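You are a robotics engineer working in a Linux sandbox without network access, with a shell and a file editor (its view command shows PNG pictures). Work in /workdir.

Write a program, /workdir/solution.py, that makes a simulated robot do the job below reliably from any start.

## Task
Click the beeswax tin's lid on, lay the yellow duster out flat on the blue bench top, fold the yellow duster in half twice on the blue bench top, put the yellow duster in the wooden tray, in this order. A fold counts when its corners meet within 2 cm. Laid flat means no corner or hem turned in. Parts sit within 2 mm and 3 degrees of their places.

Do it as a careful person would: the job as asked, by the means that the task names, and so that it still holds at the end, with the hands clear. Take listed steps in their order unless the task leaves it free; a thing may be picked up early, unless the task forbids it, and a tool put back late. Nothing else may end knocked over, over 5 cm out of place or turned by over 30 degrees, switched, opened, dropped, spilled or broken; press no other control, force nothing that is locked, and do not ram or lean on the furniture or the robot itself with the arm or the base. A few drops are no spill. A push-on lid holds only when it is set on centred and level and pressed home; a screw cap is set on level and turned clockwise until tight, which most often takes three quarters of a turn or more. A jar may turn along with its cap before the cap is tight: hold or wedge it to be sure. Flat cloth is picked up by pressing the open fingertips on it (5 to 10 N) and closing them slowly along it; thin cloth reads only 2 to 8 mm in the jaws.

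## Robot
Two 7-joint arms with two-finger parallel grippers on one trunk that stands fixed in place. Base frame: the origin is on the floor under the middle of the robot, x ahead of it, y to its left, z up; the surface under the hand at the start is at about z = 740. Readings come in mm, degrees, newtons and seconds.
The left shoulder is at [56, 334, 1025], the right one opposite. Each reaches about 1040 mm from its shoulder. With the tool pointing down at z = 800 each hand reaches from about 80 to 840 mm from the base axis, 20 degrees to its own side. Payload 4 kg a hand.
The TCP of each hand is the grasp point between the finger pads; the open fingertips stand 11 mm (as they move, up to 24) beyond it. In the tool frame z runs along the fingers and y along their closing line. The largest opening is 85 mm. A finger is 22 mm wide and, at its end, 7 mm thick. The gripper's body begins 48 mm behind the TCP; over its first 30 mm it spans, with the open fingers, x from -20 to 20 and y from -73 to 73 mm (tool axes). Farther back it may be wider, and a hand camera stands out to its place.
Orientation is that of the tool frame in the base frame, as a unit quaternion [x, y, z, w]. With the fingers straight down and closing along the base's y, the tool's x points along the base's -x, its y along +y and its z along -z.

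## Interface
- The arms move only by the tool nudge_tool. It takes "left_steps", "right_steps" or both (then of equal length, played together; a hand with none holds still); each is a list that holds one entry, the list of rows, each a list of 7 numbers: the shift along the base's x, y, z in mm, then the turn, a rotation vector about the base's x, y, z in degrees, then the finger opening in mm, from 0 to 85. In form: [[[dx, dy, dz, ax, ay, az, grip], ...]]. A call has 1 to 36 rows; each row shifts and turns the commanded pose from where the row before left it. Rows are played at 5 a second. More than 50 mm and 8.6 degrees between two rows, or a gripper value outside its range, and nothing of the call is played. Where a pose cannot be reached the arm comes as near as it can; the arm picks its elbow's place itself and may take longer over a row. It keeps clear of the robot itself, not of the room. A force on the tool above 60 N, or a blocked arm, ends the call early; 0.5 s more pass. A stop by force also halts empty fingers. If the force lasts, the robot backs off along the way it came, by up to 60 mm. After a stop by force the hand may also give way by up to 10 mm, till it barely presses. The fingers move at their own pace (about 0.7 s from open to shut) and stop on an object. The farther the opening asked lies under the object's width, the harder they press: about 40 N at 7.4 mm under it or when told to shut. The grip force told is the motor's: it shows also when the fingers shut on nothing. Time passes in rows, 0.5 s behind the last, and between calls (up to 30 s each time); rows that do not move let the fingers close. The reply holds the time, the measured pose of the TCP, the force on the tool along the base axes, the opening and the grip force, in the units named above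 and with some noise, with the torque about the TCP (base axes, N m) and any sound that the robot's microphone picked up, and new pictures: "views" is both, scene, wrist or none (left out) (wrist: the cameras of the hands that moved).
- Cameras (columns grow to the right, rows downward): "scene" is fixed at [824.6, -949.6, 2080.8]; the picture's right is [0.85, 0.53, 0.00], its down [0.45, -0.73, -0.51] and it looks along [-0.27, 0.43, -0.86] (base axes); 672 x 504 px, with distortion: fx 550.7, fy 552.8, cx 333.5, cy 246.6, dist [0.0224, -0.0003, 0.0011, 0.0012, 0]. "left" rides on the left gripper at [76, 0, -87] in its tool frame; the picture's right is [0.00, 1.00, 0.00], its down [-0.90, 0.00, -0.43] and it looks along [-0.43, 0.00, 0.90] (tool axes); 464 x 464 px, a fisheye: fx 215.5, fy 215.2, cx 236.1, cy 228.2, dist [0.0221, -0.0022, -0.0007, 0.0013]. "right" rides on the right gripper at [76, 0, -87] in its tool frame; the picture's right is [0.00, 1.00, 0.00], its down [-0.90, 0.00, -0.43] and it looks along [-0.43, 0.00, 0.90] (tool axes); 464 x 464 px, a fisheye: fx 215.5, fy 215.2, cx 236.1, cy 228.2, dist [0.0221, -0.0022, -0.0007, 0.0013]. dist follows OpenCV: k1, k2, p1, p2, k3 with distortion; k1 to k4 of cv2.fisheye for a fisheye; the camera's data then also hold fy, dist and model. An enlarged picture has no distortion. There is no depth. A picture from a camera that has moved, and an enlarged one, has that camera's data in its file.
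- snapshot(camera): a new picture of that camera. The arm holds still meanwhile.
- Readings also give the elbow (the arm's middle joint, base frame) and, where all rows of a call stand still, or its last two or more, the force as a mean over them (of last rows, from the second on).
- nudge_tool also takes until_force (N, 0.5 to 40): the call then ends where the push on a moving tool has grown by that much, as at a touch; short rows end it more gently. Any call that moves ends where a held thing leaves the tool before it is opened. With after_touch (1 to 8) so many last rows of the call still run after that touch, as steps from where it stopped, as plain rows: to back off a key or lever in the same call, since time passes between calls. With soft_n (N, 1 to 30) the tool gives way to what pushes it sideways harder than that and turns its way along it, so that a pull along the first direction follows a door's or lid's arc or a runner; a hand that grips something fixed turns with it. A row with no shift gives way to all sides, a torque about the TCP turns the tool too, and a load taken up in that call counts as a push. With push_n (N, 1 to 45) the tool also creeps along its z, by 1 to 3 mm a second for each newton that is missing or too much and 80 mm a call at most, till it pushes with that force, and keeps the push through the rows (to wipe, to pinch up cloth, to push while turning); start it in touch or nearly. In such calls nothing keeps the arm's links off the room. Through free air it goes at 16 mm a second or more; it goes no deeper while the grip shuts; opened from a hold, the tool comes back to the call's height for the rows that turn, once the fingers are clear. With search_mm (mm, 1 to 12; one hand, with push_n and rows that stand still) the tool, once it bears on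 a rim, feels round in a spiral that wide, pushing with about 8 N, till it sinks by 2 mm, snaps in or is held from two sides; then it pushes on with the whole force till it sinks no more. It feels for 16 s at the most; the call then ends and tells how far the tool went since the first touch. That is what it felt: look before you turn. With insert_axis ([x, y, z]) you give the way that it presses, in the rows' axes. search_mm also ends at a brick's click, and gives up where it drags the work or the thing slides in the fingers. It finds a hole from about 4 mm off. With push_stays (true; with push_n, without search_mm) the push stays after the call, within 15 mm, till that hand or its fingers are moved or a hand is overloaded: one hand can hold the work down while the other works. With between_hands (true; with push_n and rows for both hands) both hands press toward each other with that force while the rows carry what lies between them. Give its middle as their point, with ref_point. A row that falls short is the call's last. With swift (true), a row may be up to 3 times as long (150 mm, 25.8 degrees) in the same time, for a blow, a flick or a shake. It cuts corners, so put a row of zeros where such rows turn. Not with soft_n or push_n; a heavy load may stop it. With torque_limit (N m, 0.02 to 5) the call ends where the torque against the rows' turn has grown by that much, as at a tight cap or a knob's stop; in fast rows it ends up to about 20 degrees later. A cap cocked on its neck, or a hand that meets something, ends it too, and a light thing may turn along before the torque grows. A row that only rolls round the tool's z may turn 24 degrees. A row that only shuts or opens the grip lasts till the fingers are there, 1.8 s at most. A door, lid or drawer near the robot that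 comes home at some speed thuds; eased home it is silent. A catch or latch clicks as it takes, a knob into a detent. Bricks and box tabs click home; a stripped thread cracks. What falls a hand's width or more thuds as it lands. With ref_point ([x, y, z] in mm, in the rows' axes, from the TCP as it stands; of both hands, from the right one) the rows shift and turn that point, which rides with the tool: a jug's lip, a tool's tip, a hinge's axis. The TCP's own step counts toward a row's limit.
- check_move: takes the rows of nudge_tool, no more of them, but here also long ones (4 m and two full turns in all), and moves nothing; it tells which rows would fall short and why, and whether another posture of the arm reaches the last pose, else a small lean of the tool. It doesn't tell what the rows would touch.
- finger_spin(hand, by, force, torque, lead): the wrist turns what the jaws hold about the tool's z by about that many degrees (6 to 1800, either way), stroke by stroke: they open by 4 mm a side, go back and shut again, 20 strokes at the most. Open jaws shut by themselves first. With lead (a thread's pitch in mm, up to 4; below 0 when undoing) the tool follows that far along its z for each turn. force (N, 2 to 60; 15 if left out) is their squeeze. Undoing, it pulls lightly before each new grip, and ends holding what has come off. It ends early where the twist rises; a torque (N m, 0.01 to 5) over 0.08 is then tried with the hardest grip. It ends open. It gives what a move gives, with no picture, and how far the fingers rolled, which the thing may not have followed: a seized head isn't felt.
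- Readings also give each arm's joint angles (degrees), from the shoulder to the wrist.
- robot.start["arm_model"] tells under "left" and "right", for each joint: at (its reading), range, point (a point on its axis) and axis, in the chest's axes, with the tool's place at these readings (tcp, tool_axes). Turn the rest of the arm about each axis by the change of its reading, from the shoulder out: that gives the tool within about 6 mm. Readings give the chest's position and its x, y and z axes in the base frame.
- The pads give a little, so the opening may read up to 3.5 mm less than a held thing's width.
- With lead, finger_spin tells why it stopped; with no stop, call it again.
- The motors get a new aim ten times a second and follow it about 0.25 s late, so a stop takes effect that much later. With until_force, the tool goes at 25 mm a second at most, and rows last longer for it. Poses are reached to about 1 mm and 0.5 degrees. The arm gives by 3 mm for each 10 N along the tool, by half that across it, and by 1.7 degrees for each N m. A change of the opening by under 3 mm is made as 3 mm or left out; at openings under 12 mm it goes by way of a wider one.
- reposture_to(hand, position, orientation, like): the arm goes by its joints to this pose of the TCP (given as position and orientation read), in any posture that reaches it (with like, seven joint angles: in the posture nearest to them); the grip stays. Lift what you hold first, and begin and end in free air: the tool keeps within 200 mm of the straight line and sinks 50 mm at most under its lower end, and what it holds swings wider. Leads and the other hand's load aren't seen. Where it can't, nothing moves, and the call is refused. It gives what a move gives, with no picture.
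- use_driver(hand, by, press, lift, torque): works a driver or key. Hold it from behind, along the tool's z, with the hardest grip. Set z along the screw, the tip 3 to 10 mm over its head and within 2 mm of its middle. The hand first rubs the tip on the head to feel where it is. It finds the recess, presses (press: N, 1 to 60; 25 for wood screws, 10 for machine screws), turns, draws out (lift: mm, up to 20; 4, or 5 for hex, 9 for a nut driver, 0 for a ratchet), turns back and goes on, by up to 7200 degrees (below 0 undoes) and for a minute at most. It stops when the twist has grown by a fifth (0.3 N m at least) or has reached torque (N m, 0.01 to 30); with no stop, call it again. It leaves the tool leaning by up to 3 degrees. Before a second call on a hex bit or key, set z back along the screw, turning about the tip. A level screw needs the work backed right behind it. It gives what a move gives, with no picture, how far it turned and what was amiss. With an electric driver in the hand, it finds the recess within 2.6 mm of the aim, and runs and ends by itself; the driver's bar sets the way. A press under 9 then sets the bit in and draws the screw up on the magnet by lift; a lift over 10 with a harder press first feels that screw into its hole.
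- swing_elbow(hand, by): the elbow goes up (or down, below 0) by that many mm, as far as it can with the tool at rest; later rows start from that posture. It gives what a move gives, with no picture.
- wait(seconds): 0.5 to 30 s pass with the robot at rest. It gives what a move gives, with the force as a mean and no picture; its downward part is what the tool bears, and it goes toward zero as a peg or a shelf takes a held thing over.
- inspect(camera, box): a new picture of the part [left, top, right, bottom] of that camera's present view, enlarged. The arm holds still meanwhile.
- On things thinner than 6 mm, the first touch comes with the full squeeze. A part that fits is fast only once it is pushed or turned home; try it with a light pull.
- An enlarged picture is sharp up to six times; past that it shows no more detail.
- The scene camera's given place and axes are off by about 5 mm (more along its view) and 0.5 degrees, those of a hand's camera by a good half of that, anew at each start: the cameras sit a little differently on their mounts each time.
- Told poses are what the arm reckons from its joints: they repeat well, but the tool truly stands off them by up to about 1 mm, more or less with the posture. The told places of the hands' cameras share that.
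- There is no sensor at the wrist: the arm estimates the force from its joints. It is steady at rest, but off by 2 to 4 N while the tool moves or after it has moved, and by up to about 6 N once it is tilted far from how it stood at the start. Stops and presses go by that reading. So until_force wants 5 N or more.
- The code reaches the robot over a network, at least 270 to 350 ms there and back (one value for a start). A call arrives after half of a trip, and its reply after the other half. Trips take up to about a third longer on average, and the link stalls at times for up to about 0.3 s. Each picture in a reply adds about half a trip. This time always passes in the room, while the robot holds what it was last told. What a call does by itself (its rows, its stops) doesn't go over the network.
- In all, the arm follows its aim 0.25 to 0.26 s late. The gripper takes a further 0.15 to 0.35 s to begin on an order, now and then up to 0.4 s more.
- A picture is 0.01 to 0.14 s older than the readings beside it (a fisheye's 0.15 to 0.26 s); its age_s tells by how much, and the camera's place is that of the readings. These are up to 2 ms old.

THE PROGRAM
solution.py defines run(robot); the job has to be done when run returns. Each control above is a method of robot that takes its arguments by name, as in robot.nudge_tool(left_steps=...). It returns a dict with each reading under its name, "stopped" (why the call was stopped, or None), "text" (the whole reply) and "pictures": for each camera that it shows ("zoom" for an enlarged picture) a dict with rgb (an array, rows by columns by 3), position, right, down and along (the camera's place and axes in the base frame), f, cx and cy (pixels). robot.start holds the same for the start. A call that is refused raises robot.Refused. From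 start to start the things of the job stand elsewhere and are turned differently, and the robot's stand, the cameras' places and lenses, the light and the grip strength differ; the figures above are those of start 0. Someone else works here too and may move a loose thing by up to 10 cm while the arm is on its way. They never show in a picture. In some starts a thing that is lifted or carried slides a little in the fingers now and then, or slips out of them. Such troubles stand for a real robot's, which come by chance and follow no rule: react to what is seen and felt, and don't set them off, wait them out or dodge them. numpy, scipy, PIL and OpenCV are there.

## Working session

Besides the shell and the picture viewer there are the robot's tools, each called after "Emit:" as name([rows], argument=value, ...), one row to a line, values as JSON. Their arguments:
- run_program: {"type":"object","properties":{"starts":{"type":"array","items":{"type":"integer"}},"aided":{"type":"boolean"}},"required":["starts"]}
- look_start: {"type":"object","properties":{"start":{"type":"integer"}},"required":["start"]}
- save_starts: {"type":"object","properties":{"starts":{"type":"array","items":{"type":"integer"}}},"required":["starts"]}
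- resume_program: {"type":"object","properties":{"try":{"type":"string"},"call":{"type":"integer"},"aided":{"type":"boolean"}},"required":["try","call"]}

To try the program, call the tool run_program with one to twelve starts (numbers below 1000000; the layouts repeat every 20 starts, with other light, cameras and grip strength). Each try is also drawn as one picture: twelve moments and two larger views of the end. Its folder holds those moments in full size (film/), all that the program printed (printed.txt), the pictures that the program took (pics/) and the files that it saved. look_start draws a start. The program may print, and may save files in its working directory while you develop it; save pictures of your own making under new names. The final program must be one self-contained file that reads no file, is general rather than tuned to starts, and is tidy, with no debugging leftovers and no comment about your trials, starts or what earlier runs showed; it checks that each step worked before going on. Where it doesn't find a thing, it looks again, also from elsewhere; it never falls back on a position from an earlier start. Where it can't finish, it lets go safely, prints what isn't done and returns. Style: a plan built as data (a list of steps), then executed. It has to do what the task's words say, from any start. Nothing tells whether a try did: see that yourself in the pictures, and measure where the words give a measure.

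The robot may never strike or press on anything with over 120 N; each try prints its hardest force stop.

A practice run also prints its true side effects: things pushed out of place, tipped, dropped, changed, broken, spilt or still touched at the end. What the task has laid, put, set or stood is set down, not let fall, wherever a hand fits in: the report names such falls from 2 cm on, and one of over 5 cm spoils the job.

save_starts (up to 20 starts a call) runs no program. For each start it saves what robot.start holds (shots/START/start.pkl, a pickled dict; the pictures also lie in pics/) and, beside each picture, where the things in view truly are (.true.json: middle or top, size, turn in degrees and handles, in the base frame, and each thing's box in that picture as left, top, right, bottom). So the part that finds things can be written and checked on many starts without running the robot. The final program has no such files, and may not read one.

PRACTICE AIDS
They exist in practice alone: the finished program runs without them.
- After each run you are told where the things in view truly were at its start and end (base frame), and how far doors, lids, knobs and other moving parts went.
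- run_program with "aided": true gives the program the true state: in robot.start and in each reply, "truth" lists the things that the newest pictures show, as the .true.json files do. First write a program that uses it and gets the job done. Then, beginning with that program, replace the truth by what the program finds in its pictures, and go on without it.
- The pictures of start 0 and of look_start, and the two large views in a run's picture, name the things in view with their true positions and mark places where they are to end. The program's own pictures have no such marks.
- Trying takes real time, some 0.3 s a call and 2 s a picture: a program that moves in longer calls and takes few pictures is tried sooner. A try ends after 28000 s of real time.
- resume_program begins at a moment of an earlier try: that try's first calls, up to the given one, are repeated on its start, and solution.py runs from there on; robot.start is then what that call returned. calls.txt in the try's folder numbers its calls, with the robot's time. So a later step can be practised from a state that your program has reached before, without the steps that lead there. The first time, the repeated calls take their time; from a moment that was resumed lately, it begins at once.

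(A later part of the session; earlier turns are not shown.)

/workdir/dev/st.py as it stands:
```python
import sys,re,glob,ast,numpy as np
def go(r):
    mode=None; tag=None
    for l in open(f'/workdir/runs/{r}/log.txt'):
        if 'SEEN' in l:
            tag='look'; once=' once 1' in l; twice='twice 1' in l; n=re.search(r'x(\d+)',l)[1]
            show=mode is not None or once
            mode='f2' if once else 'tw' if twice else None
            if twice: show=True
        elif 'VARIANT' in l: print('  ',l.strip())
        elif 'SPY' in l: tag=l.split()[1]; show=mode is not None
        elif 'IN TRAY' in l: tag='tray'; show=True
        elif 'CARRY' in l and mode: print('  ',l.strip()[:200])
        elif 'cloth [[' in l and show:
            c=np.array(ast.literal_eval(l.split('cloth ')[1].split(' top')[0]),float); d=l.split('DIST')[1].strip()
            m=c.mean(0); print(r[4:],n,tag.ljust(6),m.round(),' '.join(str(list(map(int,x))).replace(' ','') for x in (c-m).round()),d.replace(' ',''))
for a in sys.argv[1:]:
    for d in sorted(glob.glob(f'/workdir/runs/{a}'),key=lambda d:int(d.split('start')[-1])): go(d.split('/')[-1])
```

```bash
cd /workdir/dev; python3 st.py '044_start*'
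```

```text
start23 006 look   [347. -35. 742.] [2,170,-1] [1,164,0] [-1,-170,1] [-1,-165,-1] [6,334,5,335,340,329]
   VARIANT 50
   CARRY fold_again turn -91 width 0 left bite [376.8 -39.1] az 91 yaw 1 lean [30.   0.3] -> [479.   53.  759.7] yaw -90; right bite [482.8 -38.1] az 91 yaw 1 lean [0. 0.] -> [479. -53. 754.] yaw -90;
start23 006 pinch  [347. -33. 742.] [8,153,0] [0,129,0] [-10,-134,0] [1,-147,0] [25,263,17,300,288,276]
start23 006 landed [315.  50. 744.] [-28,-39,-3] [20,26,8] [33,53,-3] [-26,-39,-1] [82,32,109,3,110,80]
start23 007 look   [315.  50. 744.] [-28,-39,-3] [20,26,8] [33,52,-3] [-26,-38,-1] [82,31,108,3,110,79]
start24 008 look   [351. -38. 746.] [-2,-165,-3] [4,-165,-5] [-3,170,-5] [2,159,13] [6,335,22,324,335,325]
   VARIANT 50
   CARRY fold_again turn -91 width 0 left bite [390.4 -42.5] az 91 yaw 1 lean [30.   0.7] -> [427.   53.  759.7] yaw -90; right bite [496.4 -40. ] az 91 yaw 1 lean [0. 0.] -> [427. -53. 754.] yaw -90;
start24 008 pinch  [349. -38. 746.] [-11,-130,-4] [4,-147,-4] [2,145,-4] [6,133,14] [23,292,22,264,275,281]
start24 008 landed [290. 108. 744.] [8,9,0] [-5,-2,2] [-6,-6,0] [3,-2,-2] [17,5,10,12,21,9]
start24 009 look   [290. 108. 744.] [8,9,0] [-6,-2,2] [-6,-6,0] [4,-1,-3] [17,4,11,11,20,10]
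   CARRY put_away turn -94 width 0 right bite [435.1  11.9] az -92 yaw 178 lean [-0.  0.] -> [ 381.9 -537.6  757. ] yaw 84;
start24 009 pinch  [298. 103. 742.] [11,8,-2] [-6,-3,2] [-7,-5,0] [3,-1,-2] [21,3,11,12,22,10]
start24 009 landed [ 469. -406.  746.] [15,-18,0] [15,-5,0] [16,1,0] [-45,21,0] [13,6,64,72,19,65]
start24 009 end    [ 469. -401.  746.] [17,-14,0] [15,-3,0] [15,2,0] [-47,15,0] [11,5,63,70,16,65]
start24 010 look   [ 469. -401.  746.] [17,-14,0] [15,-3,0] [15,2,0] [-47,15,0] [11,5,63,70,16,65]
start26 008 look   [429. -39. 742.] [1,-169,0] [-1,-167,-1] [0,171,-1] [0,166,1] [3,338,5,335,340,333]
   VARIANT 78
   CARRY fold_again turn -90 width 0 left bite [462.9 -40.5] az 90 yaw -0 lean [30. -0.] -> [561.   53.  759.7] yaw -90; right bite [568.9 -40.6] az 90 yaw -0 lean [ 0. -0.] -> [561. -53. 754.] yaw -90;
start26 008 pinch  [435. -42. 742.] [2,-134,1] [2,-133,-1] [-2,137,-1] [-2,131,1] [2,270,6,265,271,264]
start26 008 landed [418.  70. 742.] [5,12,0] [3,8,1] [-21,-27,-1] [12,8,-1] [5,42,48,8,47,9]
start26 009 look   [419.  66. 742.] [8,8,2] [4,4,2] [-22,-23,-2] [10,12,-2] [6,38,47,5,43,10]
   CARRY put_away turn -107 width 0 right bite [566.8   3.5] az -79 yaw 11 lean [0. 0.] -> [ 514.9 -473.6  757. ] yaw -96;
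start26 009 pinch  [429.  67. 742.] [13,11,0] [4,4,2] [-26,-24,-1] [9,10,-1] [12,41,49,4,52,8]
start26 009 landed [ 576. -348.  746.] [35,-38,0] [7,0,1] [-22,42,0] [-20,-4,0] [46,51,45,65,97,27]
start26 009 end    [ 576. -348.  746.] [37,-32,0] [6,2,1] [-22,38,0] [-22,-8,0] [45,46,45,64,91,29]
start26 010 look   [ 576. -348.  746.] [37,-32,0] [6,2,1] [-22,38,0] [-22,-8,0] [45,46,45,64,91,29]
start27 008 look   [386. -40. 744.] [-1,-167,-2] [-3,-166,-4] [0,168,-4] [3,165,10] [2,334,14,332,335,331]
   VARIANT 78
   CARRY fold_again turn -90 width 0 left bite [426.3 -39.8] az 90 yaw -0 lean [30.  -0.1] -> [517.   51.5 759.7] yaw -90; right bite [529.3 -40.2] az 90 yaw -0 lean [ 0. -0.] -> [517.  -51.5 754. ] yaw 
start27 008 pinch  [394. -40. 744.] [-2,-130,-2] [2,-137,-4] [-1,135,-4] [2,131,10] [8,272,14,261,265,268]
start27 008 landed [377.  85. 742.] [2,5,1] [-22,-23,-1] [9,10,1] [11,8,-1] [37,45,3,10,9,45]
start27 009 look   [380.  88. 742.] [3,5,1] [-22,-22,-1] [9,10,1] [11,7,-1] [37,45,4,8,8,44]
   CARRY put_away turn -89 width 0 right bite [531.5  11.1] az -91 yaw -1 lean [ 0. -0.] -> [ 496. -534.  757.] yaw -90;
start27 009 pinch  [386.  88. 742.] [16,8,2] [-26,-24,-1] [4,8,1] [6,6,-1] [53,43,3,12,13,43]
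start27 009 landed [ 550. -355.  756.] [5,-40,-4] [-30,24,22] [14,8,-8] [12,7,-10] [77,56,3,48,49,55]
start27 009 end    [ 550. -355.  756.] [3,-40,-4] [-30,24,22] [14,9,-8] [12,7,-10] [77,55,3,48,50,55]
start27 010 look   [ 550. -355.  756.] [3,-40,-4] [-30,24,22] [14,9,-8] [12,7,-10] [77,55,3,48,50,55]
start28 007 look   [347. -74. 743.] [-1,-168,2] [-1,166,0] [0,168,-1] [2,-167,0] [334,2,335,4,336,333]
   VARIANT 50
   CARRY fold_again turn -90 width 0 left bite [382.6 -74.6] az 90 yaw 0 lean [30.   0.1] -> [427.   17.5 759.7] yaw -90; right bite [487.6 -74.1] az 90 yaw 0 lean [0. 0.] -> [427.  -87.5 754. ] yaw -90;
start28 007 pinch  [356. -74. 743.] [-6,-150,1] [5,148,1] [5,150,-1] [-3,-148,-1] [299,2,297,5,300,296]
start28 007 landed [278.  57. 745.] [0,4,4] [2,-1,-4] [2,-1,-2] [-4,-1,3] [10,2,9,6,8,10]
start28 008 look   [278.  57. 745.] [-1,4,4] [3,-1,-4] [3,-1,-2] [-4,-2,3] [10,2,9,7,9,10]
   CARRY put_away turn -94 width 0 right bite [424.8 -26.9] az -90 yaw -0 lean [ 0. -0.] -> [ 375.3 -480.8  757. ] yaw -94;
start28 008 pinch  [285.  49. 746.] [5,5,4] [1,-1,-6] [0,-1,-4] [-5,-2,4] [12,2,9,12,11,12]
start28 008 landed [ 433. -332.  749.] [33,-30,-3] [-11,8,-3] [-11,10,-1] [-12,12,8] [59,3,9,63,60,11]
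start28 008 end    [ 433. -336.  750.] [31,-30,-4] [-10,9,-4] [-10,11,-2] [-11,11,10] [57,2,12,60,58,13]
start28 009 look   [ 433. -336.  750.] [31,-30,-4] [-10,9,-4] [-10,11,-2] [-11,11,10] [57,2,12,60,58,13]
start30 006 look   [348. -38. 742.] [4,172,-1] [-2,162,0] [-1,-168,1] [-1,-166,-1] [12,330,3,338,340,328]
   VARIANT 78
   CARRY fold_again turn -90 width 0 left bite [380.4 -40.2] az 90 yaw -0 lean [30.  -0.1] -> [465.   53.5 759.7] yaw -90; right bite [487.4 -40.5] az 90 yaw -0 lean [ 0. -0.] -> [465.  -53.5 754. ] yaw 
start30 006 pinch  [352. -43. 742.] [2,138,-1] [-4,128,0] [0,-133,1] [2,-132,-1] [11,261,2,270,271,260]
start30 006 landed [333.  86. 742.] [-2,0,0] [9,3,-1] [-4,-1,2] [-4,-3,0] [11,14,3,4,3,14]
start30 007 look   [332.  85. 744.] [-3,0,0] [9,3,-3] [-3,-1,2] [-4,-3,0] [13,14,3,3,2,15]
   CARRY put_away turn -93 width 0 right bite [474.5   4. ] az -87 yaw 3 lean [0. 0.] -> [ 414. -514.  757.] yaw -90;
start30 007 pinch  [341.  80. 744.] [-4,0,-1] [5,4,-3] [3,-2,2] [-3,-2,1] [10,7,6,4,8,11]
start30 007 landed [ 459. -370.  747.] [-12,9,1] [-12,7,-1] [15,-13,1] [10,-3,-1] [3,34,11,25,35,24]
start30 007 end    [ 456. -368.  747.] [-10,6,1] [-10,4,-1] [12,-8,0] [8,-2,-1] [4,25,9,20,27,18]
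start30 008 look   [ 456. -368.  747.] [-10,6,1] [-10,4,-1] [12,-8,0] [8,-2,-1] [4,25,9,20,27,18]
start30 013 look   [346.  43. 742.] [2,-167,-1] [0,166,-1] [-2,167,1] [0,-166,1] [333,2,333,4,334,332]
   VARIANT 50
   CARRY fold_again turn -90 width 0 left bite [379.9  41.6] az 90 yaw -0 lean [30. -0.] -> [479.   83.5 759.7] yaw -90; right bite [486.9  41.4] az 90 yaw -0 lean [ 0. -0.] -> [479.  -23.5 754. ] yaw -9
start30 013 pinch  [342.  36. 742.] [12,-141,-1] [-10,140,-1] [-11,141,0] [8,-139,1] [282,2,281,5,283,280]
start30 013 landed [334. 120. 748.] [-10,-10,3] [-9,-5,4] [7,8,-7] [12,6,0] [5,23,9,27,27,24]
start30 014 look   [334. 120. 748.] [-10,-10,4] [-9,-5,4] [7,8,-6] [11,6,-2] [5,23,7,27,27,24]
   CARRY put_away turn -87 width 0 right bite [480.3  37.5] az -93 yaw -3 lean [ 0. -0.] -> [ 414. -514.  757.] yaw -90;
start30 014 pinch  [334. 119. 748.] [-12,-9,4] [-10,-4,4] [6,9,-6] [18,5,0] [5,23,14,33,27,30]
start30 014 landed [ 477. -354.  753.] [-1,11,5] [0,13,4] [12,-4,-7] [-10,-21,-1] [2,24,28,34,23,36]
start30 014 end    [ 478. -356.  753.] [-2,12,5] [-1,14,4] [11,-4,-7] [-9,-24,-1] [2,24,29,37,24,39]
start30 015 look   [ 478. -356.  753.] [-2,12,5] [-1,14,4] [11,-4,-7] [-9,-24,-1] [2,24,29,37,24,39]
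start31 011 look   [ 347. -188.  744.] [-1,-168,-3] [2,164,-3] [1,168,4] [-1,-164,3] [333,8,331,8,336,328]
   VARIANT 78
   CARRY fold_again turn -90 width 0 left bite [ 380.1 -188.9] az 90 yaw 0 lean [30.  0.] -> [417.  -97.5 759.7] yaw -90; right bite [ 485.1 -188.8] az 90 yaw 0 lean [0. 0.] -> [ 417.  -202.5  754. ] yaw
start31 011 pinch  [ 344. -186.  744.] [-5,-126,-3] [5,124,-3] [4,127,4] [-3,-125,3] [250,8,252,6,253,249]
start31 011 landed [282. -69. 746.] [-18,-6,-4] [10,2,2] [10,3,-4] [-3,0,6] [30,6,17,19,29,14]
start31 012 look   [282. -70. 746.] [-18,-6,-4] [10,2,2] [10,2,-4] [-2,0,6] [29,6,17,19,29,13]
   CARRY put_away turn -86 width 0 right bite [ 426.1 -147.1] az -88 yaw 2 lean [0. 0.] -> [ 397.1 -584.6  757. ] yaw -84;
start31 012 pinch  [290. -67. 746.] [-20,-4,-3] [8,1,1] [8,2,-5] [4,0,8] [28,6,13,27,28,8]
start31 012 landed [ 450. -443.  747.] [16,7,-1] [-12,7,3] [-24,12,-1] [21,-27,-1] [28,14,60,34,40,48]
start31 012 end    [ 453. -442.  747.] [16,11,-1] [-14,4,3] [-27,9,-1] [25,-23,-1] [31,14,61,35,43,48]
start31 013 look   [ 453. -442.  747.] [16,11,-1] [-14,4,3] [-27,9,-1] [25,-23,-1] [31,14,61,35,43,48]
start33 009 look   [480.  -0. 742.] [0,168,2] [1,168,-1] [0,-168,-1] [0,-166,1] [3,336,3,334,336,334]
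   VARIANT 78
   CARRY fold_again turn -90 width 0 left bite [515.9   2.1] az 90 yaw -0 lean [30.  -0.2] -> [613.   52.5 759.7] yaw -90; right bite [620.9   1.3] az 90 yaw -0 lean [ 0. -0.] -> [613.  -52.5 754. ] yaw 
start33 009 pinch  [482.  -4. 742.] [-8,128,1] [-6,130,-1] [8,-130,-1] [6,-126,0] [4,260,4,254,259,256]
start33 009 landed [483.  93. 745.] [9,2,-4] [1,-2,-1] [-4,0,1] [-5,-1,3] [9,6,2,16,14,7]
start33 010 look   [484.  93. 745.] [9,3,-4] [1,-1,-1] [-5,0,1] [-5,-1,3] [9,6,2,16,15,7]
   CARRY put_away turn -87 width 0 right bite [622.1  11.1] az -91 yaw -1 lean [ 0. -0.] -> [ 582.4 -533.   757. ] yaw -88;
start33 010 pinch  [493.  90. 744.] [5,2,-4] [-2,-2,0] [-4,0,2] [2,0,2] [9,3,6,7,11,5]
start33 010 landed [ 644. -392.  751.] [-2,3,-5] [-2,4,1] [0,5,3] [3,-13,1] [6,3,18,18,8,18]
start33 010 end    [ 643. -388.  751.] [-2,2,-5] [-2,4,1] [0,6,3] [3,-10,0] [6,3,17,14,9,15]
start33 011 look   [ 643. -388.  751.] [-2,2,-5] [-2,4,1] [0,6,3] [3,-10,0] [6,3,17,14,9,15]
start34 006 look   [429. -84. 745.] [1,-168,-3] [1,164,10] [-1,170,-4] [0,-166,-4] [332,16,336,3,339,329]
   VARIANT 50
   CARRY fold_again turn -90 width 0 left bite [468.5 -85.3] az 90 yaw 0 lean [30.   0.1] -> [575.   23.  759.7] yaw -90; right bite [574.5 -84.8] az 90 yaw 0 lean [0. 0.] -> [575. -83. 754.] yaw -90;
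start34 006 pinch  [427. -82. 744.] [-4,-136,-2] [1,137,9] [-1,144,-3] [3,-145,-3] [273,14,289,11,280,282]
start34 006 landed [436.  74. 742.] [12,13,-1] [0,-3,-1] [-4,-3,0] [-8,-6,1] [20,5,5,28,23,10]
start34 007 look   [436.  74. 742.] [12,13,-1] [0,-3,-1] [-4,-3,0] [-8,-6,1] [20,5,5,28,23,10]
   CARRY put_away turn -86 width 0 right bite [583.  -20.4] az -94 yaw -4 lean [ 0. -0.] -> [ 519. -483.  757.] yaw -90;
start34 007 pinch  [440.  66. 742.] [24,13,-1] [-3,-3,-1] [-9,-4,0] [-12,-7,1] [31,6,4,41,37,10]
start34 007 landed [ 577. -326.  747.] [21,-39,-1] [-3,8,-1] [-7,14,-1] [-12,16,2] [53,7,6,64,60,12]
start34 007 end    [ 576. -325.  747.] [24,-36,1] [-4,7,-1] [-8,13,-1] [-12,16,2] [51,7,7,63,58,13]
start34 008 look   [ 576. -325.  747.] [24,-36,1] [-4,7,-1] [-8,13,-1] [-12,16,2] [51,7,7,63,58,13]
start35 009 look   [ 430. -142.  742.] [-2,-169,0] [-2,-164,-1] [6,170,-1] [-1,164,3] [5,334,10,333,339,328]
   VARIANT 78
   CARRY fold_again turn -89 width 0 left bite [ 464.2 -136.7] az 89 yaw -1 lean [30.  -0.8] -> [561.  -16.5 759.7] yaw -90; right bite [ 571.2 -139.4] az 89 yaw -1 lean [ 0. -0.] -> [ 561.  -123.5  754.
start35 009 pinch  [ 433. -148.  742.] [1,-128,0] [2,-125,-2] [1,136,-2] [-5,118,2] [4,261,19,246,264,243]
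start35 009 landed [431.  18. 741.] [-6,0,1] [-6,-6,0] [-1,-2,0] [13,8,0] [6,6,17,21,5,24]
start35 010 look   [431.  18. 741.] [-6,-1,1] [-6,-6,0] [-1,-2,0] [13,8,0] [5,6,17,21,5,24]
   CARRY put_away turn -86 width 0 right bite [570.5 -54.6] az -94 yaw -4 lean [ 0. -0.] -> [ 534. -553.  757.] yaw -90;
start35 010 pinch  [438.  21. 742.] [-2,0,2] [-8,-6,1] [-2,-2,-1] [12,7,-1] [9,7,17,15,4,23]
start35 010 landed [ 626. -427.  746.] [8,-21,0] [-6,15,2] [-3,12,0] [0,-6,0] [39,5,18,17,35,22]
start35 010 end    [ 626. -427.  746.] [9,-20,0] [-6,15,2] [-3,12,0] [1,-6,0] [38,5,18,16,34,22]
start35 011 look   [ 626. -427.  746.] [9,-20,0] [-6,15,2] [-3,12,0] [1,-6,0] [38,5,18,16,34,22]
start38 007 look   [ 347. -164.  742.] [1,168,0] [1,-166,1] [-1,-170,-1] [0,168,-1] [335,4,337,2,338,334]
   VARIANT 50
   CARRY fold_again turn -90 width 0 left bite [ 384.6 -165.5] az 90 yaw 0 lean [30.   0.2] -> [479.  -72.  759.7] yaw -90; right bite [ 490.6 -164.8] az 90 yaw 0 lean [0. 0.] -> [ 479. -178.  754.] yaw 
start38 007 pinch  [ 352. -167.  742.] [-5,148,0] [6,-146,1] [5,-150,-1] [-5,147,-1] [294,5,297,1,298,293]
start38 007 landed [333. -30. 743.] [8,4,-2] [-2,-2,4] [-3,0,0] [-3,-2,-2] [14,5,2,13,12,6]
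start38 008 look   [333. -31. 743.] [8,4,-2] [-2,-2,4] [-2,0,0] [-3,-2,-2] [13,4,3,13,11,6]
   CARRY put_away turn -89 width 0 right bite [ 481.4 -113.7] az -91 yaw -1 lean [ 0. -0.] -> [ 420. -556.  757.] yaw -90;
start38 008 pinch  [346. -30. 743.] [4,5,-2] [8,-4,4] [-6,0,0] [-6,-1,-2] [11,14,2,13,11,16]
start38 008 landed [ 495. -414.  748.] [7,-2,-2] [-14,-18,4] [4,10,0] [3,10,-2] [27,34,2,13,13,33]
start38 008 end    [ 495. -411.  748.] [7,-2,-2] [-14,-17,4] [4,10,0] [3,10,-2] [26,33,2,13,13,32]
start38 009 look   [ 495. -411.  748.] [7,-2,-2] [-14,-17,4] [4,10,0] [3,10,-2] [26,33,2,13,13,32]
```

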